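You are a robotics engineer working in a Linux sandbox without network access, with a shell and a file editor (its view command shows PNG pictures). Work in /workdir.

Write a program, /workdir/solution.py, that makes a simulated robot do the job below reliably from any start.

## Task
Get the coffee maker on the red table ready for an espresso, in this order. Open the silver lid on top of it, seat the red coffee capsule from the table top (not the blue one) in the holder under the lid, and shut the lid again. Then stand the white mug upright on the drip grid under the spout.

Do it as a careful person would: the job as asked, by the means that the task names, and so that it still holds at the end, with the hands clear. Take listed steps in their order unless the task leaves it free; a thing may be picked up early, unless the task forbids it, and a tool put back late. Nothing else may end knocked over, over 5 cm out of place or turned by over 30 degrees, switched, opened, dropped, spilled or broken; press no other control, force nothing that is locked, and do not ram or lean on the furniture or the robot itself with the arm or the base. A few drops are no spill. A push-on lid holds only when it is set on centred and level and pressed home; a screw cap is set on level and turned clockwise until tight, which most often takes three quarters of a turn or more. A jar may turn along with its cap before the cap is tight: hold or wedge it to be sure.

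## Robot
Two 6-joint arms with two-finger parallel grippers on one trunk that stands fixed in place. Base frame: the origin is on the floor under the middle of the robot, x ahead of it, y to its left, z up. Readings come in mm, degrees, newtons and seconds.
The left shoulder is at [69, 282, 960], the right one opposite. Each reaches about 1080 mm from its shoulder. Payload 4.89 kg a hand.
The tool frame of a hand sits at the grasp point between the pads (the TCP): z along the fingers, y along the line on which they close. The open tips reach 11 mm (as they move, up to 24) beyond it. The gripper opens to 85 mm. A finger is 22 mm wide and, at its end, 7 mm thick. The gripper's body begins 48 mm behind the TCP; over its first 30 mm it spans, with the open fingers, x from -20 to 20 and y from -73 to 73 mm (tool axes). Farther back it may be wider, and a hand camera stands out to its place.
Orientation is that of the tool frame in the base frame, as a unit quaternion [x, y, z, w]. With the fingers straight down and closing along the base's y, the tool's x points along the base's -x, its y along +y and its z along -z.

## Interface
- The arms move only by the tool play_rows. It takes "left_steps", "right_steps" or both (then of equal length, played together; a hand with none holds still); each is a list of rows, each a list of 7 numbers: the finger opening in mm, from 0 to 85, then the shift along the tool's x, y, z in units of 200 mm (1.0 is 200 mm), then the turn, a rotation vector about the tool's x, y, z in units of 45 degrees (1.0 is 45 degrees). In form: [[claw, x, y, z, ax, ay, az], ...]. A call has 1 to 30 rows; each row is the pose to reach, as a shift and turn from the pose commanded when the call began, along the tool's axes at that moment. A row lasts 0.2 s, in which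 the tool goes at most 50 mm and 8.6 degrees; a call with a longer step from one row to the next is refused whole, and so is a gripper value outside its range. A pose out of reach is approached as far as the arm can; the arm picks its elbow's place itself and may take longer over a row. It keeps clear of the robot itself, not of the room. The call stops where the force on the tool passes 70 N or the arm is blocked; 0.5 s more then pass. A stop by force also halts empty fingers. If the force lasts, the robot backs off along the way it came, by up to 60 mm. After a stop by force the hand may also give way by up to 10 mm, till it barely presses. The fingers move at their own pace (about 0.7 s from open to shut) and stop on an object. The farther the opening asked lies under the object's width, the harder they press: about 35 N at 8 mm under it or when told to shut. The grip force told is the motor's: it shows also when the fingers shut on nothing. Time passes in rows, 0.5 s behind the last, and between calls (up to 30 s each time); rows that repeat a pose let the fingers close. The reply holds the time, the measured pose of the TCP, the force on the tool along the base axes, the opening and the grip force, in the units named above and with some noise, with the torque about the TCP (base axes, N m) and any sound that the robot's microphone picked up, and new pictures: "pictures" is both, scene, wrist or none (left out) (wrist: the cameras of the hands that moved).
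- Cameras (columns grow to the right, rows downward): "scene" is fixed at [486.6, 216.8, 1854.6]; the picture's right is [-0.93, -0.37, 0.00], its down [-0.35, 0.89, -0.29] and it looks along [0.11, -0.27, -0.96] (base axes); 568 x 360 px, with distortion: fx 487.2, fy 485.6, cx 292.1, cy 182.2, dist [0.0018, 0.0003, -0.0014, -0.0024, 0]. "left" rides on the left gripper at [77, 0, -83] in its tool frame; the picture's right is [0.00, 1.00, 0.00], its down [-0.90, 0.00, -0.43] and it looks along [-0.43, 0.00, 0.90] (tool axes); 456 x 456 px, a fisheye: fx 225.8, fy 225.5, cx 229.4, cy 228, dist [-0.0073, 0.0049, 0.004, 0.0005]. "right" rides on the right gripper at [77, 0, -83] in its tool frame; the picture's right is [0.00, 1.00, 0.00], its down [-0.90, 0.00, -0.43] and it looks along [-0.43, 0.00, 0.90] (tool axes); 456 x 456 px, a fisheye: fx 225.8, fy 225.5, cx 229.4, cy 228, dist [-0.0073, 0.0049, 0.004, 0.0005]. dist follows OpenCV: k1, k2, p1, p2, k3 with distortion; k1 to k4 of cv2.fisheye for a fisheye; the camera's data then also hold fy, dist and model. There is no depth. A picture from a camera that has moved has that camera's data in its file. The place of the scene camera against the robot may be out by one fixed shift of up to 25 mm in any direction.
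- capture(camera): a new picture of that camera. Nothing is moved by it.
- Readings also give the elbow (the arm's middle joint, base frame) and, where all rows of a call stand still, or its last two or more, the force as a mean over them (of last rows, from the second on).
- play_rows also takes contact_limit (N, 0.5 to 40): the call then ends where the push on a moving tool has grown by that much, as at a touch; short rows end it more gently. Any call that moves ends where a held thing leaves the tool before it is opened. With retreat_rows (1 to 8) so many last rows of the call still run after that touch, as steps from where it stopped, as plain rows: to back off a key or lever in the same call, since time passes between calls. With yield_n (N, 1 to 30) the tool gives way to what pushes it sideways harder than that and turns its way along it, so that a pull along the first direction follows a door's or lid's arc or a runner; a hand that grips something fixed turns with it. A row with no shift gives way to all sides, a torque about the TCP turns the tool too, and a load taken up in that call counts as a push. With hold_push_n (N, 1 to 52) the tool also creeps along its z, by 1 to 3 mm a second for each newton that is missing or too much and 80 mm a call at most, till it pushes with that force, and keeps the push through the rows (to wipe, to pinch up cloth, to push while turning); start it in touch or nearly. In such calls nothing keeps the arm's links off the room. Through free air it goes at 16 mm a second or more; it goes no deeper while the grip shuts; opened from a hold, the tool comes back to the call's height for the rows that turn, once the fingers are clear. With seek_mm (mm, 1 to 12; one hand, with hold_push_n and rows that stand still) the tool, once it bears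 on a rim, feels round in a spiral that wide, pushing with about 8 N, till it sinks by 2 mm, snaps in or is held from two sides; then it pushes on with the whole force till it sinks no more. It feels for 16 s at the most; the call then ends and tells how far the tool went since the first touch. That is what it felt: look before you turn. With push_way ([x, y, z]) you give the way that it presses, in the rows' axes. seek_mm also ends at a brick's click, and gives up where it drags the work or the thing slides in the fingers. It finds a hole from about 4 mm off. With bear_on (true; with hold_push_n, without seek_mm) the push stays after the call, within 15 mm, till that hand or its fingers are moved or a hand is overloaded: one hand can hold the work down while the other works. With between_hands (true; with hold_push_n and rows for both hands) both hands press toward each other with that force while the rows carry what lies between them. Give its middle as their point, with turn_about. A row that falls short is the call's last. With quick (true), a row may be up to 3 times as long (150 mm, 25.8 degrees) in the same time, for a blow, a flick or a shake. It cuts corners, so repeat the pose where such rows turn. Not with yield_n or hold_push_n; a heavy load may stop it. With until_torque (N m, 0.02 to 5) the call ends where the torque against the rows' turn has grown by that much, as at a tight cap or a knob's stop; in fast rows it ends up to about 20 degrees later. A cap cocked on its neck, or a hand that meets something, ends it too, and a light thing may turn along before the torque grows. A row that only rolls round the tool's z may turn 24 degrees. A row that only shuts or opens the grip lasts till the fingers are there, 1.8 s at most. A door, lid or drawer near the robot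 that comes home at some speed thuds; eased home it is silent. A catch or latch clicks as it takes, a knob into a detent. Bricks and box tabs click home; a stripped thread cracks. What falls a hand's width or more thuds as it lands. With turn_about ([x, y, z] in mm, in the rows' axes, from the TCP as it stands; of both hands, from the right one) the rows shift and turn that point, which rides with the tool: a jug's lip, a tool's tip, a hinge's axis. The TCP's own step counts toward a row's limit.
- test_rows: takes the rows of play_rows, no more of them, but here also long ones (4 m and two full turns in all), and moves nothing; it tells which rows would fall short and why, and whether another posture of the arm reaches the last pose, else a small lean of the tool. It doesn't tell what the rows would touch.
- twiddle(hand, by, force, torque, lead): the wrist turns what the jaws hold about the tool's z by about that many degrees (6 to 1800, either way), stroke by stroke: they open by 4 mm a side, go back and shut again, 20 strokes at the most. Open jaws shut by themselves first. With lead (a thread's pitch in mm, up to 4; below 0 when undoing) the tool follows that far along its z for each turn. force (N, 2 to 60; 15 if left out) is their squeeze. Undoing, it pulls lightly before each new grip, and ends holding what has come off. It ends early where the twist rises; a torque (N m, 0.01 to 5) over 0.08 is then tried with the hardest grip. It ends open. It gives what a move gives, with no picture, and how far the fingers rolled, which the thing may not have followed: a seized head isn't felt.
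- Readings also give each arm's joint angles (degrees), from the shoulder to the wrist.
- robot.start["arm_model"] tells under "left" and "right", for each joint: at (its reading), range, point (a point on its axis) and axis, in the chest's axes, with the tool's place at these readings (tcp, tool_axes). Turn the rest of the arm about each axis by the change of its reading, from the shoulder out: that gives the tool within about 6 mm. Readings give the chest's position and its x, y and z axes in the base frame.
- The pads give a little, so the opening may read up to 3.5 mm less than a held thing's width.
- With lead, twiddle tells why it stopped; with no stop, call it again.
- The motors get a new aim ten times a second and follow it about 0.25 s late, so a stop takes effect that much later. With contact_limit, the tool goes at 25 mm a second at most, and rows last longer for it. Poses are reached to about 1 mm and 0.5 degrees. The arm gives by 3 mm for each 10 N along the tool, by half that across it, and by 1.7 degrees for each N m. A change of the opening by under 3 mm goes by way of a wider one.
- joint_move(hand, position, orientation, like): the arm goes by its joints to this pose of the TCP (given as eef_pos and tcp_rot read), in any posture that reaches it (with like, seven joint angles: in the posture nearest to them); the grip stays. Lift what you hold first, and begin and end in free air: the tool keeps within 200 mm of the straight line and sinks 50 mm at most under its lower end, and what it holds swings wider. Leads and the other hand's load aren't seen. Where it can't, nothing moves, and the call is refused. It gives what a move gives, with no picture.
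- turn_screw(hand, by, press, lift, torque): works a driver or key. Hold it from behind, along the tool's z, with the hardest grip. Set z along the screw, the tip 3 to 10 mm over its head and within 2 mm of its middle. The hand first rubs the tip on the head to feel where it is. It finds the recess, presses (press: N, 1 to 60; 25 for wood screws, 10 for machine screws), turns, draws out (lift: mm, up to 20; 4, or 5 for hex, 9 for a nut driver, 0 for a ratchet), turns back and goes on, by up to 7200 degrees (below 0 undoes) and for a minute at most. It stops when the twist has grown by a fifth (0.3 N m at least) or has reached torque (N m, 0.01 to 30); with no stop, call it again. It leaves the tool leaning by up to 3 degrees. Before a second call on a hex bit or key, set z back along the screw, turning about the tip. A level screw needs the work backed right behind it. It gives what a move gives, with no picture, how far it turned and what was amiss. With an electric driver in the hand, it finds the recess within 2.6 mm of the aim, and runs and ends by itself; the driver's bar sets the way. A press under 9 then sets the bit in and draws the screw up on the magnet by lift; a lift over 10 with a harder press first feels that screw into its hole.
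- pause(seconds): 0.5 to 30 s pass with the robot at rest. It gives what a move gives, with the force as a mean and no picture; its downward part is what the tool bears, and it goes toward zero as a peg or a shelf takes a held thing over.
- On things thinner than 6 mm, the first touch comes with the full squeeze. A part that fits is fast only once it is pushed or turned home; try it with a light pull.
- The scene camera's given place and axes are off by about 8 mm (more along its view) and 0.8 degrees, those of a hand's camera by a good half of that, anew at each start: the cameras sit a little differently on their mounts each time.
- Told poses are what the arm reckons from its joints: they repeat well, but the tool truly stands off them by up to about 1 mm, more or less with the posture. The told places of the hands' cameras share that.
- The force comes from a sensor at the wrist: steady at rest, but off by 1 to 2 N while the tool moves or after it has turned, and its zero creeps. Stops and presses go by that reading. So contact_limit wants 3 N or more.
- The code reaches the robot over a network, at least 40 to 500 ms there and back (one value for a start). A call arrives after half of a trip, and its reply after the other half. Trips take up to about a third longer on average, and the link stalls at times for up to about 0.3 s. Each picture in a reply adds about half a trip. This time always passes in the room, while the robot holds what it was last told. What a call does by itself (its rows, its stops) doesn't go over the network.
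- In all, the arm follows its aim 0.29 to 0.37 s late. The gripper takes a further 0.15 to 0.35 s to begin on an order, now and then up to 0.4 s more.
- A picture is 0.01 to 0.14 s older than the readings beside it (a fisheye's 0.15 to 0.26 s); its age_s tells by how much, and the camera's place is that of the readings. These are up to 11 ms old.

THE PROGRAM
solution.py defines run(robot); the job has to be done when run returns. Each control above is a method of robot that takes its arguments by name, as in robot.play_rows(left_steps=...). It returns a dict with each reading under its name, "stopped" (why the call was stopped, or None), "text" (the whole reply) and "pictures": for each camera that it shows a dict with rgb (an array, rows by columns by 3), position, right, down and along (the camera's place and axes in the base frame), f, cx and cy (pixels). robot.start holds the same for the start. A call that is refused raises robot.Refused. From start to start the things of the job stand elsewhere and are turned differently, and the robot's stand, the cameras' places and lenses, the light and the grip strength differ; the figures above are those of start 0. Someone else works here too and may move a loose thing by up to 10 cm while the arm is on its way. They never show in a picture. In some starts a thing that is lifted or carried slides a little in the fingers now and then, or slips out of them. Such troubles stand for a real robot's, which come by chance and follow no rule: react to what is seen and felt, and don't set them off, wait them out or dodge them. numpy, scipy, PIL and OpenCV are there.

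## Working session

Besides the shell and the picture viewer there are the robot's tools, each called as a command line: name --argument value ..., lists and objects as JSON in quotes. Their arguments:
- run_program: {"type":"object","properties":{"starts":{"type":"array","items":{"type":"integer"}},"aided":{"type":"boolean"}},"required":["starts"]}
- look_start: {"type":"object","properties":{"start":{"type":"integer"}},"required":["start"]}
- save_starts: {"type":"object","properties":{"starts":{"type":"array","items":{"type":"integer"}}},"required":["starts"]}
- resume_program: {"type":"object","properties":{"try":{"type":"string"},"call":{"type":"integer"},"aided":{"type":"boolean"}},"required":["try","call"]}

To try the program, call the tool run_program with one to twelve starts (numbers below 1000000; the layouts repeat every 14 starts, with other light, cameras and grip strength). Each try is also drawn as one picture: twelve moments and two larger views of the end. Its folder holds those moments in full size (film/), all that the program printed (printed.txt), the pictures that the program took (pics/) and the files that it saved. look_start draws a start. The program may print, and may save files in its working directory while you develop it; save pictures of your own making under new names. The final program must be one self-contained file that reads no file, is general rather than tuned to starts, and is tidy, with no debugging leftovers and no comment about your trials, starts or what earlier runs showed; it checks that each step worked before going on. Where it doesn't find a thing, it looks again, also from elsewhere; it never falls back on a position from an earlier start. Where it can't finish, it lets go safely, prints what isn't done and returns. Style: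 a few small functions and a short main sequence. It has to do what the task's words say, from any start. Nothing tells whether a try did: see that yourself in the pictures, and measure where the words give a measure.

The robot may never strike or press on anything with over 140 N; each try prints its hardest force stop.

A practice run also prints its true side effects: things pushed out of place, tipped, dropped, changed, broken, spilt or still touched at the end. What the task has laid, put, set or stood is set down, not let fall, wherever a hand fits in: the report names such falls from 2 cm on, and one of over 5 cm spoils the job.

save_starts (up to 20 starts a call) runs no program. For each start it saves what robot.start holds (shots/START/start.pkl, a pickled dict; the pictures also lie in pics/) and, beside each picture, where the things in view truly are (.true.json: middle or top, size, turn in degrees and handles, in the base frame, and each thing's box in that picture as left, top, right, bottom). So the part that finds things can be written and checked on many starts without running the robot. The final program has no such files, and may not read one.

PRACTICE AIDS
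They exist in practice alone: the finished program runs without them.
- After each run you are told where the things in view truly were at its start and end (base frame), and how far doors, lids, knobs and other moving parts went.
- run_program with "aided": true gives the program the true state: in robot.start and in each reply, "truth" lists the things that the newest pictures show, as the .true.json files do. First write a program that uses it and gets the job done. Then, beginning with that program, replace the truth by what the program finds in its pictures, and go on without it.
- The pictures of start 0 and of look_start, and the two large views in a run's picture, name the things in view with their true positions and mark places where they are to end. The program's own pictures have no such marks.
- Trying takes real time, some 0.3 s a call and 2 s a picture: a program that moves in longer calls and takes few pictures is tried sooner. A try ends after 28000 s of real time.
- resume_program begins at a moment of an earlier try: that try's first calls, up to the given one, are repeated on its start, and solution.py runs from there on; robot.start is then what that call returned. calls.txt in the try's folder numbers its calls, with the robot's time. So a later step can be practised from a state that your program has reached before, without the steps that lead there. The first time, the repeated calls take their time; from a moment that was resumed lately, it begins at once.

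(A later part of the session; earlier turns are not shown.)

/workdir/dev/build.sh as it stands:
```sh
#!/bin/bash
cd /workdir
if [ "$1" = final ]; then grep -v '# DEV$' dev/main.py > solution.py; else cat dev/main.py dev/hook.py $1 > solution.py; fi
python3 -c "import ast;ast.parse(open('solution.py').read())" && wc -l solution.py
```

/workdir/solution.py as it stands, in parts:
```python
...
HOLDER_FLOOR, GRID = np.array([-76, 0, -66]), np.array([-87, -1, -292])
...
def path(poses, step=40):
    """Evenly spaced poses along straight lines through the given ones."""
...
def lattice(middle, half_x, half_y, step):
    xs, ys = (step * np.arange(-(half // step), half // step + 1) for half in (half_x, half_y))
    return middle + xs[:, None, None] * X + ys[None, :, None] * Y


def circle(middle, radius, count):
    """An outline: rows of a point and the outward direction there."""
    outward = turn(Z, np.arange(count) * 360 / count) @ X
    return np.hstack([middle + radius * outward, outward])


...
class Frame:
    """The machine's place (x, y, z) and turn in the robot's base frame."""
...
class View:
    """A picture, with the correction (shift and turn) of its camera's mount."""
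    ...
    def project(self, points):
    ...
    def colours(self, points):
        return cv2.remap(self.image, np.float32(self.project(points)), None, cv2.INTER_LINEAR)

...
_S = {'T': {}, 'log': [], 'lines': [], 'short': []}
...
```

```bash
cd /workdir; sed -n 331,800p dev/main.py
```

```text
            rim, outward = self.tops[MUG], turn(Z, self.handle) @ X
            blocks += [(*(rim + out * outward)[:2], 0, 0, 8, TABLE_TOP + 20, rim[2] - 5) for out in (52, 69)]
        cost = 0
        for x, y, half_x, half_y, rounding, bottom, top in blocks:
            beside = np.linalg.norm(np.maximum(abs(points[:, :2] - (x, y)) - (half_x, half_y), 0), axis=1) - rounding
            gap = np.maximum(beside, np.maximum(points[:, 2] - top, bottom - points[:, 2])).min()
            cost += max(0, 20 - gap) ** 2 + 100 * max(0, 3 - gap)
        return cost


# ---------------------------------------------------------------- moving

def hand_points(poses, opening):
    """Points on the outside of the fingers, knuckles, camera and wrist at these poses."""
    half, tips, knuckles = opening / 2, 24 - 13 * (opening / 85) ** 2.2, 50 + 0.3 * opening
    points = [*product((-11, 0, 11), (-half - 7, -half, half, half + 7), (tips, 0, -15)),
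              *product((-18, 18), (-knuckles, -half, half, knuckles), (-27, -50, -75, -100)),
              *product((-20, 20), (-20, 0, 20), (-48,)),
              *product((-55, 55, 74, 92), (-25, 0, 25), (-70, -100, -130))]
    points += [point for z in range(-80, -300, -35) for point in circle(z * Z, 44, 10)[:, :3]]
    poses = np.atleast_2d(poses)
    return (poses[:, None, :3] + np.array(points) @ attitude(*poses[:, 3:].T).transpose(0, 2, 1)).reshape(-1, 3)


class Arm:
    def __init__(self, robot, side, frame, table):
        self.robot, self.side, self.frame, self.table = robot, side, frame, table
        self.mount, self.opening = np.zeros(6), 85
        self.read(robot.start)
        closing, fingers = self.axes[:, 1], self.axes[:, 2]
        self.angles = np.degrees([np.arctan2(-closing[0], closing[1]), np.arcsin(fingers @ np.cross(closing, Z)), 0])

    def read(self, reply):
        self.place = np.array(reply[self.side + '_eef_pos'])
        self.axes = Rotation.from_quat(reply[self.side + '_tcp_rot']).as_matrix()
        self.gap = reply[self.side + '_finger_gap']

    @property
    def pose(self):
        return np.r_[self.frame.from_base(self.place), self.angles - self.frame.values[3] * X]

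    def steps(self, poses):
        """The poses as the robot takes them: rows from where the hand is."""
        shifts = (self.frame.to_base(poses[:, :3]) - self.place) @ self.axes
        turns = Rotation.from_matrix(self.axes.T @ self.frame.axes @ attitude(*poses[:, 3:].T)).as_rotvec(degrees=True)
        return {self.side + '_steps': np.c_[np.full(len(poses), self.opening), shifts / 200, turns / 45].tolist()}

    def reaches(self, *poses):
        return 'every row is in reach' in self.robot.test_rows(**self.steps(np.array(poses)))['text']

    def move(self, *poses, opening=None, step=40, guard=None):
        """Go through the poses, stopping at a push of `guard` newtons; tell whether the hand got there."""
        self.opening = self.opening if opening is None else opening
        rows = path([self.pose, *poses, poses[-1], poses[-1]], step)
        limit = {'contact_limit': guard} if guard else {}
        for part in np.array_split(rows, -(-len(rows) // 24)):
            reply = self.robot.play_rows(**self.steps(part), **limit)
            self.read(reply)
            off = [np.linalg.norm(self.pose[:3] - row[:3]) + 0.1 * np.linalg.norm(self.axes - self.frame.axes @ attitude(*row[3:])) * 1000
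                   for row in part]
            self.angles = part[np.argmin(off), 3:] + self.frame.values[3] * X
            dev('move', arm=self, reply=reply, goal=part[-1], guard=guard)  # DEV
            if reply['stopped']:
                return False
        return np.linalg.norm((self.pose - poses[-1])[:3]) < 8

    def grip(self, opening):
        self.opening = opening
        self.read(self.robot.play_rows(**{self.side + '_steps': [[opening, 0, 0, 0, 0, 0, 0]]}))
        dev('grip', arm=self)  # DEV

    def holds(self, width):
        return width - 4.5 < self.gap < width + 2.5

    def look(self):
        return View(self.robot.capture(camera=self.side)['pictures'][self.side], self.frame, self.mount)

    def crowding(self, poses):
        return self.table.crowding(hand_points(poses, self.opening))

    def travel(self, goal, step=40):
        """Go to a pose straight, or by a detour that keeps the hand clearer of things."""
        start = self.pose
        detours = [(0, 0, 0), (0, 0, 80), (0, -70, 40), (-110, -40, 40)]
        routes = [path([start, shifted(start, a), shifted(goal, b), goal], 25) for a, b in product(detours, repeat=2)]
        costs = [self.crowding(route) + 2 * len(route) for route in routes]
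        a, b = list(product(detours, repeat=2))[np.argmin(costs)]
        return self.move(shifted(start, a), shifted(goal, b), goal, step=step)

    def clearest(self, options):
        """Of the options (a cost and poses to pass through), the poses of the best one that is in reach."""
        ranked = sorted(options, key=lambda option: option[0] + self.crowding(path(option[1], 20)))
        best = next((poses for _, poses in ranked if self.reaches(*poses)), None)
        if best is None:
            raise Unfinished('there is no way to reach it')
        dev('clearest', arm=self, poses=best)  # DEV
        return best

    def rise(self, height):
        return self.move(shifted(self.pose, height * Z), step=20)

    def park(self):
        self.opening = 85
        self.move(np.array(PARK[self.side], float))


# ---------------------------------------------------------------- the machine and its lid

def rough_sightings(robot, left, right):
    """Views that may show the machine: the scene camera's and the hands', then again with the arms elsewhere."""
    yield from (View(robot.start['pictures'][name], left.frame) for name in ('scene', 'left', 'right'))
    for ahead, aside, tilt in (380, 420, 25), (520, 180, 15), (520, 420, 15):
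        for arm, y in (left, aside), (right, -aside):
            arm.move(pose(arm.frame.from_base(np.array([ahead, y, 1300])), 0, tilt))
        yield from (View(robot.capture(camera='scene')['pictures']['scene'], left.frame), left.look(), right.look())


def sight_machine(view, left):
    """Set the frame roughly from a view and a look from above; tell whether both show the machine."""
    frame = left.frame
    score, place, degrees = match_top(view, frame.from_base(np.array([800, 50, 0])), 420,
                                      range(860, 1200, 30), range(-48, 49, 6), 5)
    dev('rough', score=score, place=place, degrees=degrees)  # DEV
    if score < 0.7:
        return False
    frame.values[:] = *place, degrees
    left.move(pose((-220, 0, 250), 0, 12, of=CAMERA))
    score, place, degrees = match_top(left.look(), np.zeros(3), 100, range(-75, 61, 5), range(-9, 10, 3), 3)
    frame.values[:] = *frame.to_base(place - 2 * Z), frame.values[3] + degrees
    dev('near', score=score, frame=frame)  # DEV
    return score > 0.7


def locate_machine(robot, left, right):
    """Find the machine, and fit its place together with the mounts of both hand cameras."""
    frame = left.frame
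    for view in rough_sightings(robot, left, right):
        if sight_machine(view, left):
            views = []
            for arm in left, right:
                for look in TOP_LOOKS[arm.side]:
                    arm.move(pose(*look, of=CAMERA))
                    views.append(arm.look())
                arm.park()
            mount_spread = (2.5, 2.5, 5, 0.3, 0.3, 0.3)
            if fit_top(views, [(frame.values, (15, 15, 15, 4)), (left.mount, mount_spread), (right.mount, mount_spread)]):
                dev('calibrated', frame=frame, left=left, right=right)  # DEV
                return
        frame.values[:], left.mount[:], right.mount[:] = 0, 0, 0
    raise Unfinished('the coffee maker was not found')


def lift_lid(arm):
    """Pinch the lid's bar and swing it up far enough for the fingers to get under the lid."""
    def at_bar(angle, back=0):
        return pose(turn(Y, angle) @ LID_BAR, 0, 15 - 0.3 * angle, 90, of=(15 + back) * Z)

    arm.move(at_bar(0, 70), at_bar(0, 25), opening=26)
    arm.move(at_bar(0), step=4, guard=6)
    arm.grip(0)
    lifted = arm.holds(7) and arm.move(*map(at_bar, range(5, 26, 5)), step=4, guard=18) and arm.holds(7)
    arm.grip(26)
    arm.rise(60)
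    return lifted


def push_lid_open(arm):
    def under(angle, off=0):
        return pose(turn(Y, angle) @ (LID_UNDERSIDE - off * Z), 0, 70, of=24 * Z)

    arm.move(pose((-230, 0, 110), 0, 45), shifted(under(25, 19), -40 * X), opening=0)
    pushed = arm.move(under(25, 19), guard=6) and arm.move(*map(under, [*range(25, 96, 5), 98]), step=15, guard=10)
    arm.move(shifted(arm.pose, -50 * X), pose((-170, 0, 140), 0, 30))
    return pushed


def see_holder(arm):
    """Look for the holder under the open lid, and follow it with the frame if the machine has shifted."""
    for look in HOLDER_LOOKS[arm.side]:
        arm.move(pose(*look, of=CAMERA), opening=85)
        floor = find(arm.look(), HOLDER, HOLDER_FLOOR, 30, 30)
        if floor is not None:
            if np.linalg.norm(floor - HOLDER_FLOOR) > 2.5:
                arm.frame.values[:3] = arm.frame.to_base(floor - HOLDER_FLOOR)
            return True
    return False


def sweep_lid_shut(arm):
    """Draw the lid down from wherever it stands and press it home; tell whether it is then seen shut."""
    def over(angle, off=0):
        tilt = np.interp(angle, (0, 50, 100), (5, 15, 32))
        return pose(turn(Y, angle) @ (LID_TOP + off * Z), 0, tilt, of=(11 * np.clip((angle + tilt) / 40, 0, 1), 0, 24))

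    arm.move(pose((-150, 0, 220), 0, 32), shifted(over(100, 18), (-15, 0, 50)), opening=0)
    if arm.move(over(100, 18), guard=6) and arm.move(*[over(angle, 2) for angle in range(100, 9, -5)], guard=12):
        arm.move(over(4), over(-3), step=2, guard=8)
    arm.rise(60)
    for look in TOP_LOOKS[arm.side][:2]:
        arm.move(pose(*look, of=CAMERA), opening=85)
        before, angle = arm.frame.values.copy(), np.zeros(1)
        fits = fit_top([arm.look()], [(arm.frame.values, (5, 5, 0.2, 0.5)), (angle, (4,))], angle)
        dev('lid', angle=angle[0], frame=arm.frame, fits=fits)  # DEV
        if fits and angle[0] < 2.5:
            return True
        arm.frame.values[:] = before
    return False


def open_lid(left, right):
    for _ in range(TRIES):
        if lift_lid(left) and push_lid_open(left) and see_holder(left):
            return left.park()
        sweep_lid_shut(left)
    raise Unfinished('the lid did not stay open')


def shut_lid(left, right):
    if not any(sweep_lid_shut(left) for _ in range(3)):
        raise Unfinished('the lid did not go down fully')
    left.park()


# ---------------------------------------------------------------- loose things

def search(arm, thing):
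    for look in TABLE_LOOKS:
        arm.travel(pose(*look, of=CAMERA))
        if thing in arm.table.note(arm.look()):
            return
    raise Unfinished('it is not to be seen on the table')


def study(arm, thing):
    """Find a thing on the table and look at it closely from two sides; gives the middle of its top."""
    arm.opening = 85
    for _ in range(TRIES):
        search(arm, thing)
        tops = []
        for side in -20, 45:
            above = arm.table.tops[thing] + (125 if thing is RED else 100) * Z
            looks = [pose(above, heading, tilt) for heading in range(-90, 121, 15) for tilt in (12, 22)]
            arm.travel(arm.clearest([(abs(look[3] - side) + look[4], [look, look]) for look in looks])[0])
            tops.append(arm.table.note(arm.look()).get(thing))
        tops = [top for top in tops if top is not None]
        if tops and np.linalg.norm(tops[0] - tops[-1]) < 5:
            dev('study', thing=thing, top=np.mean(tops, axis=0), arm=arm)  # DEV
            return np.mean(tops, axis=0)
    raise Unfinished('it could not be made out from close by')


def take(arm, thing, top, grip, width):
    """Come down on a thing, looking once more on the way, and close the fingers; tell whether they hold it."""
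    arm.travel(shifted(grip, (TABLE_TOP + 135 - grip[2]) * Z))
    if arm.move(shifted(grip, 35 * Z), guard=6):
        seen = find(arm.look(), thing, top, 110, 110)
        if (seen is None or np.linalg.norm(seen - top) < 12) and arm.move(grip, step=4, guard=5):
            opening = arm.opening
            arm.grip(width - 12)
            if arm.holds(width):
                del arm.table.tops[thing]
                return True
            arm.grip(opening)
    arm.rise(TABLE_TOP + 150 - arm.pose[2])
    return False


def set_down(arm, goal, opening):
    """Lower the hand till it or its load touches, at the latest a little under the goal, and let go."""
    if arm.move(shifted(goal, 8 * Z), guard=5):
        arm.move(shifted(goal, -10 * Z), step=2, guard=4)
    arm.grip(opening)


def capsule_grip(top, heading):
    return pose(top, heading, CAPSULE_TILT, of=CAPSULE_PINCH)


def fetch_capsule(arm):
    """Pick the red capsule up and bring it over the holder; tell whether it is still in the hand there."""
    top = study(arm, RED)
    arm.opening = 68
    grips = [capsule_grip(top, heading) for heading in range(-120, 141, 10)]
    grip, raised = arm.clearest([(abs(g[3] - HOLDER_HEADING) / 2, [g, shifted(g, 100 * Z)]) for g in grips])
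    if not take(arm, RED, top, grip, CAPSULE_WIDTH):
        return False
    beside, over = (capsule_grip(HOLDER_FLOOR + (-15, y, 58), HOLDER_HEADING) for y in (-170, 0))
    for leg in lambda: arm.move(raised, step=15), lambda: arm.travel(beside, step=20), lambda: arm.move(over, guard=8):
        arrived = leg()
        if not arm.holds(CAPSULE_WIDTH):
            return False
        if not arrived:
            arm.travel(raised, step=20)
            set_down(arm, grip, 68)
            arm.rise(110)
            return False
    return True


def lower_capsule(arm):
    seat = capsule_grip(HOLDER_FLOOR + RED.height * Z, HOLDER_HEADING)
    arm.move(shifted(seat, 28 * Z), guard=8)
    set_down(arm, seat, 60)
    arm.move(shifted(arm.pose, (-10, 0, 40)), step=20)


def capsule_on_machine(arm):
    """Where the red capsule lies in or near the holder; None if it isn't there."""
    if arm.pose[2] < -40:
        arm.travel(pose((-170, -170, 30), HOLDER_HEADING, CAPSULE_TILT))
    for look in HOLDER_LOOKS[arm.side]:
        arm.move(pose(*look, of=CAMERA), opening=85)
        top = find(arm.look(), RED, HOLDER_FLOOR + (RED.height + 1) * Z, 50, 50)
        if top is not None:
            return top


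def seat_capsule(left, right):
    for _ in range(TRIES):
        if fetch_capsule(right):
            lower_capsule(right)
        top = capsule_on_machine(right)
        right.park()
        if top is not None and np.linalg.norm((top - HOLDER_FLOOR)[:2]) < 7:
            return
    raise Unfinished('the capsule did not come to sit in the holder')


def mug_top_grip(rim, heading, tilt):
    return pose(rim - 12 * Z, heading, tilt)


def mug_side_grip(rim, heading):
    return pose(rim - 16 * Z - 3 * turn(Z, heading) @ X, heading, MUG_TILT)


def carry_height(table, rims):
    """How far to lift the mug so that it and its handle pass clear of things on the way through these places."""
    feet = np.vstack([circle(rim - MUG.height * Z, 50, 16)[:, :3] for rim in path(list(rims), 20)])
    return min((18, 45), key=lambda lift: table.crowding(feet + lift * Z) + 3 * lift)


def line_mug_up(arm, rim):
    """Stand the mug level with the grid, with its handle turned so that a grip from the side can take it there."""
    table, handle = arm.table, arm.table.handle
    spots = [np.array([GRID[0], y, rim[2]]) for y in range(-190, -381, -10)]
    twist = wrap(MUG_HEADING + HANDLE_ASIDE - handle)
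    tops = table.tops.pop(MUG)
    spot = min(spots, key=lambda s: abs(s[1] - rim[1]) / 5 + arm.crowding(mug_side_grip(s, MUG_HEADING))
               + table.crowding(circle(s - 75 * Z, 80, 24)[:, :3]))
    lift = carry_height(table, [rim, spot]) * Z
    table.tops[MUG] = tops
    options = [(max(abs(heading), abs(heading + by)) + 4 * tilt,
                [mug_top_grip(rim + 50 * Z, heading, tilt), mug_top_grip(rim, heading, tilt), mug_top_grip(rim + 50 * Z, heading, tilt),
                 mug_top_grip(spot + 50 * Z, heading + by, tilt)])
               for heading in range(-130, 131, 10) for by in (twist - 360, twist, twist + 360) for tilt in (0, 15)
               if abs(heading + by) <= 140 and abs(wrap(2 * (handle - heading))) <= 100]
    _, grip, _, end = arm.clearest(options)
    if take(arm, MUG, rim, grip, MUG_WIDTH):
        goal = mug_top_grip(spot, *end[3:5])
        arm.move(shifted(grip, lift), step=10) and arm.move(shifted(np.r_[goal[:3], grip[3:]], lift), shifted(goal, lift), step=12, guard=12)
        set_down(arm, np.r_[arm.pose[:2], goal[2], arm.pose[3:]], 85)
        arm.rise(70)


def is_lined_up(table, rim):
    return rim[0] < GRID[0] + 15 and rim[1] < -170 and abs(wrap(table.handle - MUG_HEADING - HANDLE_ASIDE)) <= 10


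def carry_mug_in(arm, rim):
    """Take the mug from the side, slide it in under the spout and stand it on the grid."""
    grip = mug_side_grip(rim, arm.table.handle - HANDLE_ASIDE)
    if not take(arm, MUG, rim, grip, MUG_WIDTH):
        return
    goal = mug_side_grip(GRID + MUG.height * Z, MUG_HEADING)
    near = shifted(goal, (-20, -120, 0))
    lift = max(carry_height(arm.table, [rim, np.r_[near[:2], rim[2]]]), goal[2] - grip[2] + 10)
    over = [shifted(grip, lift * Z), np.r_[near[:2], grip[2] + lift, near[3:]]]
    if arm.move(*over, step=12, guard=10) and arm.move(shifted(near, 10 * Z), shifted(goal, (-15, -30, 10)), shifted(goal, 10 * Z), guard=6):
        set_down(arm, goal, 85)
    elif arm.holds(MUG_WIDTH):
        arm.move(*over[::-1], step=12, guard=10)
        set_down(arm, grip, 85)
    arm.grip(85)
    arm.move(shifted(arm.pose, -90 * turn(Z, arm.pose[3]) @ X), step=20)


def mug_on_grid(arm):
    for look in GRID_LOOKS:
        arm.travel(pose(*look, of=CAMERA))
        rim = find(arm.look(), MUG, GRID + MUG.height * Z, 40, 40)
        if rim is not None:
            return np.linalg.norm((rim - GRID)[:2]) < 12
    return False


def stand_mug(left, right):
    for _ in range(TRIES + 2):
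        rim = study(right, MUG)
        if not is_lined_up(right.table, rim):
            line_mug_up(right, rim)
            continue
        carry_mug_in(right, rim)
        if mug_on_grid(right):
            return right.travel(np.array(PARK['right'], float))
    raise Unfinished('the mug did not come to stand on the grid')


# ---------------------------------------------------------------- the job

def let_go(arm):
    """Set down whatever the hand still holds, and back it off."""
    if arm.gap > arm.opening + 3:
        arm.move(np.r_[arm.pose[:2], TABLE_TOP + 25, arm.pose[3:]], step=4, guard=5)
    arm.grip(85)
    arm.move(shifted(arm.pose, -70 * attitude(*arm.pose[3:]) @ Z), step=20, guard=10)


def run(robot):
    frame, table = Frame(), Table()
    left, right = (Arm(robot, side, frame, table) for side in ('left', 'right'))
    steps = {'open the lid': open_lid, 'seat the red capsule': seat_capsule,
             'shut the lid': shut_lid, 'stand the mug on the grid': stand_mug}
    dev('start', robot=robot, frame=frame)  # DEV
    try:
        locate_machine(robot, left, right)
        for name, step in list(steps.items()):
            step(left, right)
            del steps[name]
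            dev('done', name=name)  # DEV
    except (Unfinished, robot.Refused) as reason:
        let_go(left)
        let_go(right)
        print(f"Not done: {', '.join(steps)} ({reason}).")
```

```bash
cd /workdir; cat dev/data.py dev/t10.py; ls runs | tail -30; sed -i 's/angle\[0\] < 2.5/angle[0] < 3.5/' dev/main.py; dev/build.sh
```

```text
import pickle,glob,numpy as np
def log(n,run='009'): return pickle.load(open(f'/workdir/runs/{run}_start{n}/log.pkl','rb'))
STARTS=[0,1,2,3,4,5,7,8,9,10,11,13]
def tagged(L,*tags): return [p for p in L if p['tag'] in tags]
def true(L,name,upto=None):
    for p in L:
        for t in p['truth'] or []:
            if t['name']==name: return t
import sys,time,json; sys.path.insert(0,'dev'); sys.path.insert(0,'.')
import solution as S
from solution import *; from data import *; import kin
print(abs(attitude(20,35,70)-kin.tool(20,35,70)).max())
for side in TOP_LOOKS:
  for look in TOP_LOOKS[side]+HOLDER_LOOKS[side]+(TABLE_LOOKS+GRID_LOOKS if side=='right' else []):
    p=pose(*look,of=CAMERA); print(side,p,[round(kin.ik(side,p[:3]+piv,attitude(*p[3:]))[0]) for piv in ([895,235,1024],[895,135,1024])],Table().crowding(hand_points(p,85)))
for n in STARTS:
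    L=log(n); piv=np.array(true(L,'coffee maker lid')['pivot']); f=Frame(); S._S['frame']=f; S._S['lines'].clear()
    s0=pickle.load(open(f'shots/{n}/start.pkl','rb'))
    t=time.time(); sc,pl,dg=match_top(View(s0['pictures']['scene'],f),np.array([800,50,0]),420,range(860,1200,30),range(-48,49,6),5)
    f.values[:]=*pl,dg; ml,mr=np.zeros(6),np.zeros(6)
    V=[View(p,f,ml) for p in tagged(L,'calL')]+[View(p,f,mr) for p in tagged(L,'calR')[2:]]
    sc2,pl2,dg2=match_top(V[0],np.zeros(3),100,range(-75,61,5),range(-9,10,3),3); f.values[:]=*f.to_base(pl2-2*Z),dg+dg2
    e0=f.values-[*piv,0]; ms=(2.5,2.5,5,.3,.3,.3)
    ok=fit_top(V,[(f.values,(15,15,15,4)),(ml,ms),(mr,ms)]); e1=f.values-[*piv,0]
    a=np.zeros(1); ok2=fit_top([View(tagged(L,'shut')[0],f,ml)],[(f.values,(5,5,.2,.5)),(a,(4,))],a)
    print(n,'%.2f'%sc,pl-piv,'%.2f'%sc2,e0,ok,e1,'lid',ok2,a,f.values-[*piv,0],[l[12:] for l in S._S['lines']],'%.1fs'%(time.time()-t))
002_start2
003_start0
004_start0
005_start9
006_start6
007_start6
008_start6
009_start0
009_start1
009_start10
009_start11
009_start13
009_start2
009_start3
009_start4
009_start5
009_start7
009_start8
009_start9
010_start0
830 solution.py
```

run_program --starts '[0,6]' --aided true

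```text
start 0: the program ran to its end; ended at 176 s after 74 calls; force stops 0; side effects: none; picture: runs/011_start0/film.png
truly, at the start (base frame, mm): coffee maker lid middle [728.0, 135.0, 1003.0], turned to -0.0 degrees (shut 0.0, open 100.0); coffee capsule middle [717.0, -11.0, 734.0], turned -49.0 degrees; mug middle [803.0, -152.0, 769.0], turned -140.0 degrees; coffee maker cup stand top [708.0, 134.0, 732.0], turned -90.0 degrees
truly, at the end (base frame, mm): coffee maker lid middle [783.0, 135.0, 1093.0], turned to 97.7 degrees (shut 0.0, open 100.0); coffee capsule middle [725.0, 136.0, 978.0], turned -69.0 degrees; capsule holder top [719.0, 135.0, 958.0], turned -90.0 degrees; mug middle [803.0, -152.0, 769.0], turned -140.0 degrees; coffee maker cup stand top [708.0, 134.0, 732.0], turned -90.0 degrees; yellow bottle lamp button middle [984.0, -29.0, 1035.0], slid to -0.0 (shut 0.0, open 2.0); lungo button middle [894.0, 105.0, 1028.0], slid to -0.0 (shut 0.0, open 2.0); espresso button middle [894.0, 165.0, 1027.0], slid to -0.0 (shut 0.0, open 2.0); capsule coffee maker middle [836.0, 135.0, 873.0], turned -90.0 degrees; yellow bottle lamp middle [984.0, -30.0, 878.0], turned -70.0 degrees; coffee capsule middle [830.0, -50.0, 735.0], turned -90.0 degrees; coffee cup middle [971.0, -216.0, 762.0], turned -68.0 degrees
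truly, parts that move: coffee maker lid turns from 0 (shut) to 100 (open) degrees: -0 at the start, -0 to 97.7 on the way, 97.7 at the end; lungo button slides from 0 (shut) to 2 (open) mm: -0 at the start, -0 to -0 on the way, -0 at the end; espresso button slides from 0 (shut) to 2 (open) mm: -0 at the start, -0 to -0 on the way, -0 at the end; yellow bottle lamp button slides from 0 (shut) to 2 (open) mm: -0 at the start, -0 to -0 on the way, -0 at the end; upper red drawer slides from 0 (shut) to 240 (open) mm: 0 at the start, 0 to 0 on the way, 0 at the end; lower red drawer slides from 0 (shut) to 240 (open) mm: 0 at the start, 0 to 0 on the way, 0 at the end
Not done: seat the red capsule, shut the lid, stand the mug on the grid (it is not to be seen on the table).
cal [-0.5  0.5  1.   0.2] | red [ -88. -146.] [-0.5  0.3] |   move right [-79.5  -0.1 -17.2  14.   37.    0. ] off [0.2 0.8 6.4] gap 46.8 F [0.5, -0.1, 0.2] guard 5 stopped in row 3 (right hand): the force on the tool changed by as much as was asked; the commanded pose now lies on the row's line, as far along as the tool got held [ 9.9 -1.1 21.1] tilt 2

start 6: the program ran to its end; ended at 196 s after 74 calls; force stops 0; side effects: none; picture: runs/011_start6/film.png
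truly, at the start (base frame, mm): coffee maker lid middle [828.0, 235.0, 1003.0], turned to -0.0 degrees (shut 0.0, open 100.0); coffee capsule middle [852.0, 61.0, 734.0], turned -1.0 degrees; mug middle [853.0, -92.0, 769.0], turned -129.0 degrees; coffee maker cup stand top [808.0, 234.0, 732.0], turned -90.0 degrees
truly, at the end (base frame, mm): coffee maker lid middle [883.0, 235.0, 1093.0], turned to 97.7 degrees (shut 0.0, open 100.0); coffee capsule middle [824.0, 236.0, 977.0], turned 2.0 degrees; capsule holder top [819.0, 235.0, 958.0], turned -90.0 degrees; mug middle [853.0, -92.0, 769.0], turned -129.0 degrees; coffee maker cup stand top [808.0, 234.0, 732.0], turned -90.0 degrees; yellow bottle lamp button middle [1084.0, 71.0, 1035.0], slid to -0.0 (shut 0.0, open 2.0); lungo button middle [994.0, 205.0, 1028.0], slid to -0.0 (shut 0.0, open 2.0); espresso button middle [994.0, 265.0, 1027.0], slid to -0.0 (shut 0.0, open 2.0); capsule coffee maker middle [937.0, 234.0, 873.0], turned -90.0 degrees; yellow bottle lamp middle [1084.0, 70.0, 878.0], turned -70.0 degrees; coffee capsule middle [930.0, 50.0, 735.0], turned -90.0 degrees; coffee cup middle [1071.0, -116.0, 762.0], turned -68.0 degrees; woven table mat middle [954.0, 24.0, 698.0], turned -90.0 degrees
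truly, parts that move: coffee maker lid turns from 0 (shut) to 100 (open) degrees: -0 at the start, -0 to 97.7 on the way, 97.7 at the end; espresso button slides from 0 (shut) to 2 (open) mm: -0 at the start, -0 to -0 on the way, -0 at the end; lungo button slides from 0 (shut) to 2 (open) mm: -0 at the start, -0 to -0 on the way, -0 at the end; yellow bottle lamp button slides from 0 (shut) to 2 (open) mm: -0 at the start, -0 to -0 on the way, -0 at the end; upper red drawer slides from 0 (shut) to 240 (open) mm: 0 at the start, 0 to 0 on the way, 0 at the end; lower red drawer slides from 0 (shut) to 240 (open) mm: 0 at the start, 0 to 0 on the way, 0 at the end
Not done: seat the red capsule, shut the lid, stand the mug on the grid (it is not to be seen on the table).
cal [ 0.3 -0.8 -0.9 -0.4] | red [ -51. -174.] [ 0.7 -0.8] |   move right [-79.8  -1.3 -17.2  14.   37.    0. ] off [-0.  -0.4  6.4] gap 46.0 F [0.6, 0.4, 2.2] guard 5 stopped in row 3 (right hand): the force on the tool changed by as much as was asked; the commanded pose now lies on the row's line, as far along as the tool got held [ 9.4  0.8 19.1] tilt 0
```

```bash
cd /workdir; cut -c1-230 runs/011_start0/trace.txt; ls runs/011_start0/pics
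```

```text
    0 rough 0.81 [ 805.  120. 1040.] 0
    4   move left [-127.4    0.2  184.4    0.    12.     0. ] off [ 0.   0.2 -0.4] gap 85.3 F [0.0, 0.4, 0.0] guard None 
    4 near 0.87 [-8.  0.  4.  0.]
    6   move left [-109.9   -0.1  132.     0.    10.     0. ] off [-0.1 -0.1  0.4] gap 85.3 F [0.0, 0.2, 0.4] guard None 
   11   move left [-83.2  23.1 116.2 -32.   26.  -64. ] off [0.3 0.4 0.4] gap 85.3 F [1.6, 1.0, 0.8] guard None 
   15   move left [ -60.9   42.5  101.6  -60.    40.  -120. ] off [-0.6 -0.2 -0.1] gap 85.3 F [2.6, 1.8, 1.4] guard None 
   19   move left [-71.1   7.   98.8 -29.9  40.  -31.5] off [ 0.5 -0.3 -0.3] gap 85.3 F [1.3, 1.7, 0.1] guard None 
   23   move left [-82.4 -27.9  96.7   0.2  40.   57.1] off [-0.1  0.   0.1] gap 85.3 F [-1.5, 0.9, -1.0] guard None 
   27   move left [-91.  -57.   93.8  25.   40.  130. ] off [ 0.1 -0.1 -0.8] gap 85.3 F [-3.1, -2.0, -2.1] guard None 
   31   move left [-219.8   54.7  135.1   11.5   26.5   60. ] off [-0.1  0.2  0.3] gap 85.3 F [-1.3, -1.0, -1.6] guard None 
   35   move left [-329.9  150.5  170.9    0.    15.     0. ] off [0.1 0.5 0.9] gap 85.3 F [0.4, 0.1, 0.0] guard None 
   38   move right [-129.   -34.2  143.1   30.    36.     0. ] off [-0.2  0.3 -0. ] gap 85.3 F [-0.9, -0.2, -1.6] guard None 
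   44   move right [-153.4   21.2   93.9   10.    42.  -125. ] off [0.2 0.1 0.1] gap 85.3 F [1.9, -3.0, -2.5] guard None 
   49   move right [-119.4  -14.4   93.9   38.8   42.     5.7] off [-0.1 -0.4  0.1] gap 85.3 F [-1.7, 0.4, -1.8] guard None 
   55   move right [-88.3 -45.7  93.8  65.   42.  125. ] off [-0.1  0.4  0. ] gap 85.3 F [-1.8, 3.1, 0.4] guard None 
   59   move right [-174.2 -196.7   96.8   30.5   25.    58.6] off [ 0.   0.  -0.3] gap 85.3 F [-1.0, 1.4, 0.0] guard None 
   63   move right [-249.3 -330.5  100.5    0.    10.     0. ] off [ 0.7 -0.5  0.5] gap 85.3 F [-0.6, 0.9, -0.6] guard None 
   63   top [1.0, 0.97, 1.0, 0.94, 1.0, 0.92]
   63 mounts [-0.3  3.   3.1  0.2 -0.1  0.4] [-1.1 -1.8 -3.1  0.2 -0.   0.3]
   63 cal [-0.5  0.5  1.   0.2]
   68   move left [-116.9   -0.2   53.9    0.    15.    90. ] off [-0.5 -0.2 -1.8] gap 26.0 F [-2.2, -1.0, -1.0] guard None 
   71   move left [-110.1   -0.1   31.1    0.    15.    90. ] off [-0.2 -0.1 -0.4] gap 26.0 F [0.2, -0.2, 0.0] guard 6 
   72   grip left 0 6.7
   77   move left [-91.5   0.2  75.2   0.    7.5  90. ] off [-0.6  0.2  0.1] gap 6.7 F [-5.0, -0.8, -2.2] guard 18 
   79   grip left 26 26.0
   80   move left [-91.    0.3 135.4   0.    7.5  90. ] off [0.4 0.2 0.1] gap 26.5 F [0.6, -0.7, -0.7] guard None 
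   84   move left [-186.2    0.5  118.5    0.    33.2   28.4] off [-0.1  0.4  0.5] gap 0.0 F [2.2, 0.9, 0.8] guard None 
   87   move left [-209.9   -0.4   -1.     0.    70.     0. ] off [ 0.1 -0.4 -0.7] gap 0.0 F [2.4, 1.8, 1.7] guard None 
   90   move left [-169.8    0.5   -0.     0.    70.     0. ] off [0.2 0.5 0.3] gap 0.0 F [-0.4, -0.4, -0.4] guard 6 
   99   move left [-54.4  -0.2 144.    0.   70.    0. ] off [ 0.6 -0.2 -0.1] gap 0.0 F [-1.3, 0.2, -0.6] guard 10 
  102   move left [-170.     0.3  138.7    0.    30.     0. ] off [ 0.   0.3 -1.3] gap 0.0 F [0.0, -0.4, 0.0] guard None 
  104   move left [-129.2   -0.3   70.2    0.    15.     0. ] off [-0.  -0.3  0.4] gap 85.3 F [0.2, -0.7, -0.3] guard None 
  104   find holder [-66.8  -0.1 -66. ] score 0.78 share 0.74 r 25.6 OK err [8.6 0.2 1. ] pic 10
  106   move left [-329.3  149.9  170.5    0.    15.     0. ] off [ 0.7 -0.1  0.5] gap 85.3 F [-0.2, -0.9, -0.4] guard None 
  106 DONE open the lid
  109   move right [-169.6 -290.    41.4    0.    10.     0. ] off [ 0.2  0.  -0.3] gap 85.3 F [-1.0, 1.0, -0.1] guard None 
  109   find red [ -87.9 -146.  -277. ] score 0.85 share 1.00 r 22.5 OK err [-0.7  0.1  1. ] pic 11
  109   find blue [  23.9 -185.3 -277. ] score 0.84 share 1.00 r 22.5 OK err None pic 11
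  109   find mug [  12.4 -275.2 -208. ] score 0.81 share 1.00 r 34.9 OK err [0.3 0.7 0.5] pic 11
  109   clearest [ -87.9 -146.  -152.    45.    12.     0. ] [ -87.9 -146.  -152.    45.    12.     0. ] cost 3
  112   move right [ -88.2 -146.1 -152.5   45.    12.     0. ] off [-0.3 -0.1 -0.5] gap 85.3 F [0.7, -0.4, -0.9] guard None 
  112   find red [ -87.9 -145.7 -277. ] score 0.75 share 1.00 r 22.8 OK err [-0.7  0.4  1. ] pic 12
  112   find mug [  12.1 -275.1 -208. ] score 0.83 share 1.00 r 35.6 OK err [0.  0.8 0.5] pic 12
  112   clearest [ -87.9 -145.7 -152.    45.    12.     0. ] [ -87.9 -145.7 -152.    45.    12.     0. ] cost 5
  115   move right [ -87.7 -146.  -151.7   45.    12.     0. ] off [ 0.2 -0.3  0.3] gap 85.3 F [0.6, -0.6, -0.5] guard None 
  115   find red [ -87.6 -145.9 -277. ] score 0.76 share 1.00 r 22.7 OK err [-0.4  0.2  1. ] pic 13
  115   find mug [  12.5 -275.5 -208. ] score 0.84 share 1.00 r 35.7 OK err [0.4 0.4 0.5] pic 13
  115 red [ -88. -146.] [-0.5  0.3]
  115   clearest [ -91.3 -147.1 -268.6   20.    37.     0. ] [ -91.3 -147.1 -168.6   20.    37.     0. ] cost 90
  119   move right [ -91.1 -147.2 -168.1   20.    37.     0. ] off [ 0.2 -0.1 -0.1] gap 68.5 F [-0.7, 0.0, -1.6] guard None 
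  122   move right [ -91.5 -147.4 -233.3   20.    37.     0. ] off [-0.2 -0.3  0.3] gap 68.5 F [0.0, 0.1, 0.1] guard 6 
  122   find red [ -88.6 -145.8 -277. ] score 0.62 share 0.91 r 22.8 OK err [-1.4  0.3  1. ] pic 14
  126   move right [ -91.5 -147.3 -268.5   20.    37.     0. ] off [-0.2 -0.2  0.1] gap 68.5 F [0.0, 0.4, 0.4] guard 5 
  127   grip right 35 46.8
  130   move right [ -91.3 -147.4 -168.7   20.    37.     0. ] off [-0.  -0.3 -0.1] gap 46.8 F [0.7, 0.2, -0.6] guard None  held [10.5 -0.2 21.2] tilt 0
  133   move right [ -94.7 -171.    -0.2   14.    37.     0. ] off [ 0.  -0.1 -0.6] gap 46.8 F [-0.2, 0.1, -0.3] guard None  held [10.1 -0.3 20.9] tilt 0
  141   move right [-94.7  -1.   -0.   14.   37.    0. ] off [-0.  -0.1 -0.4] gap 46.8 F [-0.2, -0.4, 0.0] guard 8  held [10.  -1.2 21.3] tilt 1
  143   move right [-79.1  -1.2  -3.7  14.   37.    0. ] off [ 0.6 -0.3 -0.1] gap 46.8 F [-0.5, 0.9, -0.3] guard 8  held [ 9.9 -1.1 20.5] tilt 0
  145   move right [-79.5  -0.1 -17.2  14.   37.    0. ] off [0.2 0.8 6.4] gap 46.8 F [0.5, -0.1, 0.2] guard 5 stopped in row 3 (right hand): the force on the tool changed by as much as was asked; the commanded pose now lies on th
  146   grip right 60 60.1
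  148   move right [-89.4  -0.5  23.3  14.   37.    0. ] off [-0.  -0.4  0.5] gap 60.1 F [0.8, -0.2, -0.3] guard None 
  150   move right [-126.4  -25.2   57.6   22.    28.     0. ] off [-0.6 -0.2 -0.3] gap 85.3 F [0.9, 0.0, 0.4] guard None 
  152   move right [-119.1  -44.4   58.1   45.    28.     0. ] off [ 0.3 -0.   0.2] gap 85.3 F [0.8, 0.0, 0.0] guard None 
  152   find red [-28.8 -44.7 -39. ] score 0.57 share 0.33 r 22.9 no err [ 50.  -45.3  -5. ] pic 16
  155   move right [-250.2 -329.6   99.7    0.    10.     0. ] off [-0.2  0.4 -0.3] gap 85.3 F [1.8, -0.2, 1.4] guard None 
  157   move right [-169.3 -290.1   41.6    0.    10.     0. ] off [ 0.5 -0.1 -0.1] gap 85.3 F [-0.1, -1.2, 1.6] guard None 
  157   find red [ 135.1 -315.1 -277. ] score 0.50 share 0.17 r 22.9 no err [ 214.9 -315.2 -243. ] pic 17
  157   find blue [  24.1 -185.2 -277. ] score 0.83 share 1.00 r 22.4 OK err None pic 17
  157   find mug [  12.1 -275.4 -208. ] score 0.80 share 1.00 r 34.9 OK err [0.  0.5 0.5] pic 17
  160   move right [-140.8 -205.8   -8.6  -10.    10.     0. ] off [ 0.3 -0.1 -0.3] gap 85.3 F [0.4, -1.2, 1.3] guard None 
  160   find red [ 144.3 -308.1 -277. ] score 0.56 share 0.38 r 22.9 no err [ 224.1 -308.1 -243. ] pic 18
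  160   find blue [  24.7 -184.5 -277. ] score 0.84 share 1.00 r 22.5 OK err None pic 18
  160   find mug [  12.4 -275.2 -208. ] score 0.79 share 0.98 r 35.0 OK err [0.4 0.8 0.5] pic 18
  163   move right [-126.3 -368.    12.2   35.    10.     0. ] off [-0.2  0.3  0.5] gap 85.3 F [1.5, -0.5, 0.7] guard None 
  163   find red [ 120. -330. -277.] score 0.47 share 0.00 r 23.0 no err [ 199.9 -330.1 -243. ] pic 19
  163   find blue [  23.8 -185.7 -277. ] score 0.71 share 0.69 r 22.5 OK err None pic 19
  163   find mug [  12.9 -274.6 -208. ] score 0.86 share 1.00 r 34.7 OK err [0.8 1.4 0.5] pic 19
  166   move right [ -50.2 -299.4   51.1    0.    10.     0. ] off [-0.4  0.6 -0.6] gap 85.3 F [0.3, 0.0, 1.6] guard None 
  166   find red [ 143.7 -315.3 -277. ] score 0.53 share 0.47 r 23.0 no err [ 223.6 -315.2 -243. ] pic 20
  166   find blue [  25.1 -185.2 -277. ] score 0.90 share 1.00 r 22.5 OK err None pic 20
  166   find mug [  11.8 -275.4 -208. ] score 0.79 share 1.00 r 35.1 OK err [-0.3  0.5  0.5] pic 20
  167   grip left 85 85.3
  171   move left [-347.7  149.7  238.1    0.    15.     0. ] off [-0.2 -0.1 -0.1] gap 85.3 F [0.3, -0.3, -0.8] guard 10 
  172   grip right 85 85.3
  176   move right [ -62.1 -299.6  120.7    0.    10.     0. ] off [ 0.4 -0.1  0.7] gap 85.3 F [0.2, -0.2, -0.2] guard 10 
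000_left.json
000_left.png
000_right.json
000_right.png
000_scene.json
000_scene.png
002_left.json
002_left.png
005_left.json
005_left.png
009_left.json
009_left.png
014_left.json
014_left.png
020_right.json
020_right.png
023_right.json
023_right.png
028_right.json
028_right.png
049_left.json
049_left.png
053_right.json
053_right.png
057_right.json
057_right.png
060_right.json
060_right.png
065_right.json
065_right.png
080_right.json
080_right.png
082_right.json
082_right.png
085_right.json
085_right.png
088_right.json
088_right.png
090_right.json
090_right.png
092_right.json
092_right.png
```

View /workdir/runs/011_start0/film.png

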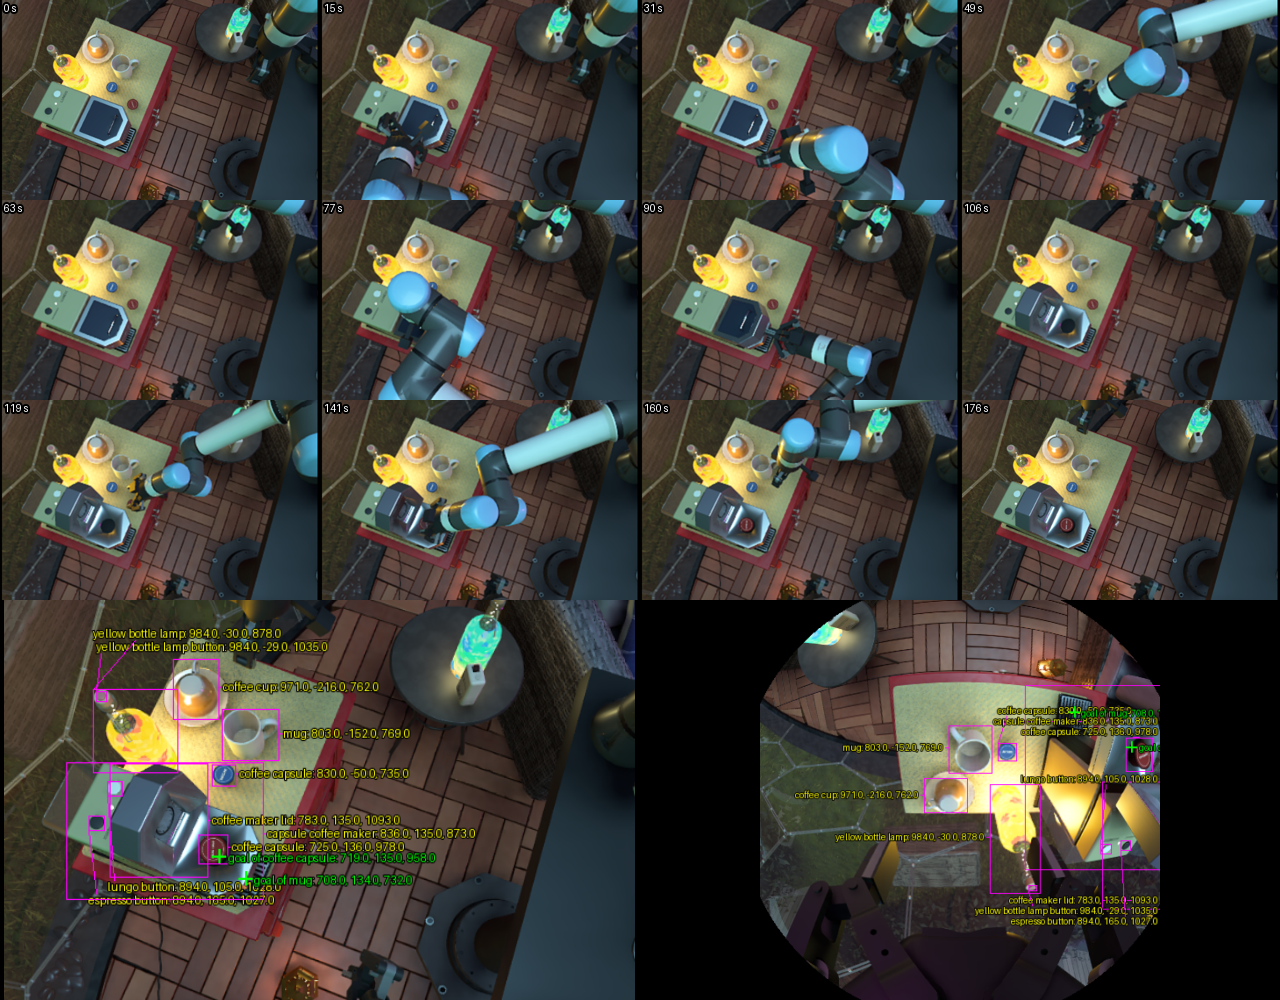

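```bash
cd /workdir; cat > dev/dbg.py <<'E'
import sys,pickle,glob; sys.path.insert(0,'/workdir'); sys.path.insert(0,'/workdir/dev')
import solution as S
from solution import *
from PIL import Image
def load(d):
    L,m=pickle.load(open(f'/workdir/runs/{d}/log.pkl','rb')); return L,m
def view(L,m,i,true_frame=False):
    p=L[i]; f=Frame(); f.values[:]=p['frame'] if p['frame'] is not None and not true_frame else m[2]
    S._S['frame']=f; S._S['T']={}
    for q in L[:i+1]:
        for t in (q['truth'] or [])[::-1]: S._S['T'][t['name']]=t
    return View(p,f,{'left':m[0],'right':m[1]}.get(p['side'],np.zeros(6)))
def ortho(v,mid,half,step=0.4):
    return np.uint8(v.colours(lattice(np.array(mid,float),half,half,step)))[::-1,::-1].copy()
def crop(v,mid,half=60,scale=4,marks=()):
    c=v.project(np.array(mid,float)).round().astype(int); im=np.pad(v.picture['rgb'],((half,half),(half,half),(0,0)))[c[1]:c[1]+2*half,c[0]:c[0]+2*half]
    im=cv2.resize(im,None,fx=scale,fy=scale,interpolation=cv2.INTER_CUBIC)
    for pts,col in marks:
        for u in (v.project(pts)-c+half+0.5)*scale-0.5: cv2.circle(im,tuple(int(x) for x in u.round()),1,col,-1)
    return im
def sheet(ims,cols,name):
    h,w=ims[0].shape[:2]; ims=list(ims)+[np.zeros_like(ims[0])]*(-len(ims)%cols)
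    Image.fromarray(np.vstack([np.hstack(ims[i:i+cols]) for i in range(0,len(ims),cols)])).save('/workdir/v/'+name+'.png')
E
cat > dev/t20.py <<'E'
from dbg import *
ims=[]
for d in '011_start0','011_start6':
    L,m=load(d)
    for i in 10,15,16:
        v=view(L,m,i,True); ims.append(crop(v,HOLDER_FLOOR,50,4,[(circle(HOLDER_FLOOR,25,24)[:,:3],(0,255,0)),(circle(HOLDER_FLOOR+14*Z,26,24)[:,:3],(255,255,0))]))
sheet(ims,3,'a')
E
cd dev; python3 t20.py; grep find ../runs/011_start6/trace.txt | head -20
```

```text
  113   find holder [-66.3  -0.  -66. ] score 0.79 share 0.61 r 25.3 OK err [10.  -0.4 -0.9] pic 10
  118   find red [ -50.8 -174.9 -277. ] score 0.75 share 1.00 r 22.9 OK err [ 1.1 -1.4 -0.9] pic 11
  118   find blue [  26.1 -185.7 -277. ] score 0.83 share 0.97 r 22.7 OK err None pic 11
  118   find mug [ -38.3 -313.3 -208. ] score 0.79 share 1.00 r 35.2 OK err [ 0.4 -0.9 -1.4] pic 11
  123   find red [ -51.1 -174.7 -277. ] score 0.65 share 1.00 r 23.0 OK err [ 0.8 -1.3 -0.9] pic 12
  123   find blue [  26.6 -186.4 -277. ] score 0.75 share 1.00 r 22.4 OK err None pic 12
  123   find mug [ -39.  -313.1 -208. ] score 0.62 share 0.83 r 35.7 OK err [-0.3 -0.7 -1.4] pic 12
  127   find red [ -51.4 -173.8 -277. ] score 0.68 share 1.00 r 23.0 OK err [ 0.5 -0.4 -0.9] pic 13
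  127   find blue [  25.9 -184.6 -277. ] score 0.77 share 1.00 r 22.6 OK err None pic 13
  127   find mug [ -39.  -311.7 -208. ] score 0.83 share 0.98 r 36.0 OK err [-0.3  0.7 -1.4] pic 13
  136   find red [ -79.3 -191.9 -277. ] score 0.54 share 0.25 r 23.9 no err [-27.5 -18.3  -0.9] pic 14
  168   find red [-90.1  -4.  -39. ] score 0.57 share 0.52 r 22.0 no err [-9.1 -5.3 -5.9] pic 16
  174   find red [ 133.9 -315.2 -277. ] score 0.54 share 0.17 r 23.1 no err [ 212.9 -317.9 -243.9] pic 17
  174   find blue [  26.4 -186.  -277. ] score 0.81 share 1.00 r 22.7 OK err None pic 17
  174   find mug [ -38.7 -313.6 -208. ] score 0.79 share 1.00 r 35.4 OK err [ 0.  -1.3 -1.4] pic 17
  177   find red [ 128.1 -321.8 -277. ] score 0.51 share 0.14 r 23.1 no err [ 207.1 -324.5 -243.9] pic 18
  177   find blue [  26.3 -185.7 -277. ] score 0.85 share 1.00 r 22.5 OK err None pic 18
  177   find mug [ -38.9 -313.1 -208. ] score 0.81 share 0.98 r 35.5 OK err [-0.2 -0.7 -1.4] pic 18
  181   find red [ 140.1 -319.8 -277. ] score 0.47 share 0.21 r 22.5 no err [ 219.1 -322.5 -243.9] pic 19
  181   find blue [  26.8 -185.8 -277. ] score 0.81 share 1.00 r 22.6 OK err None pic 19
```

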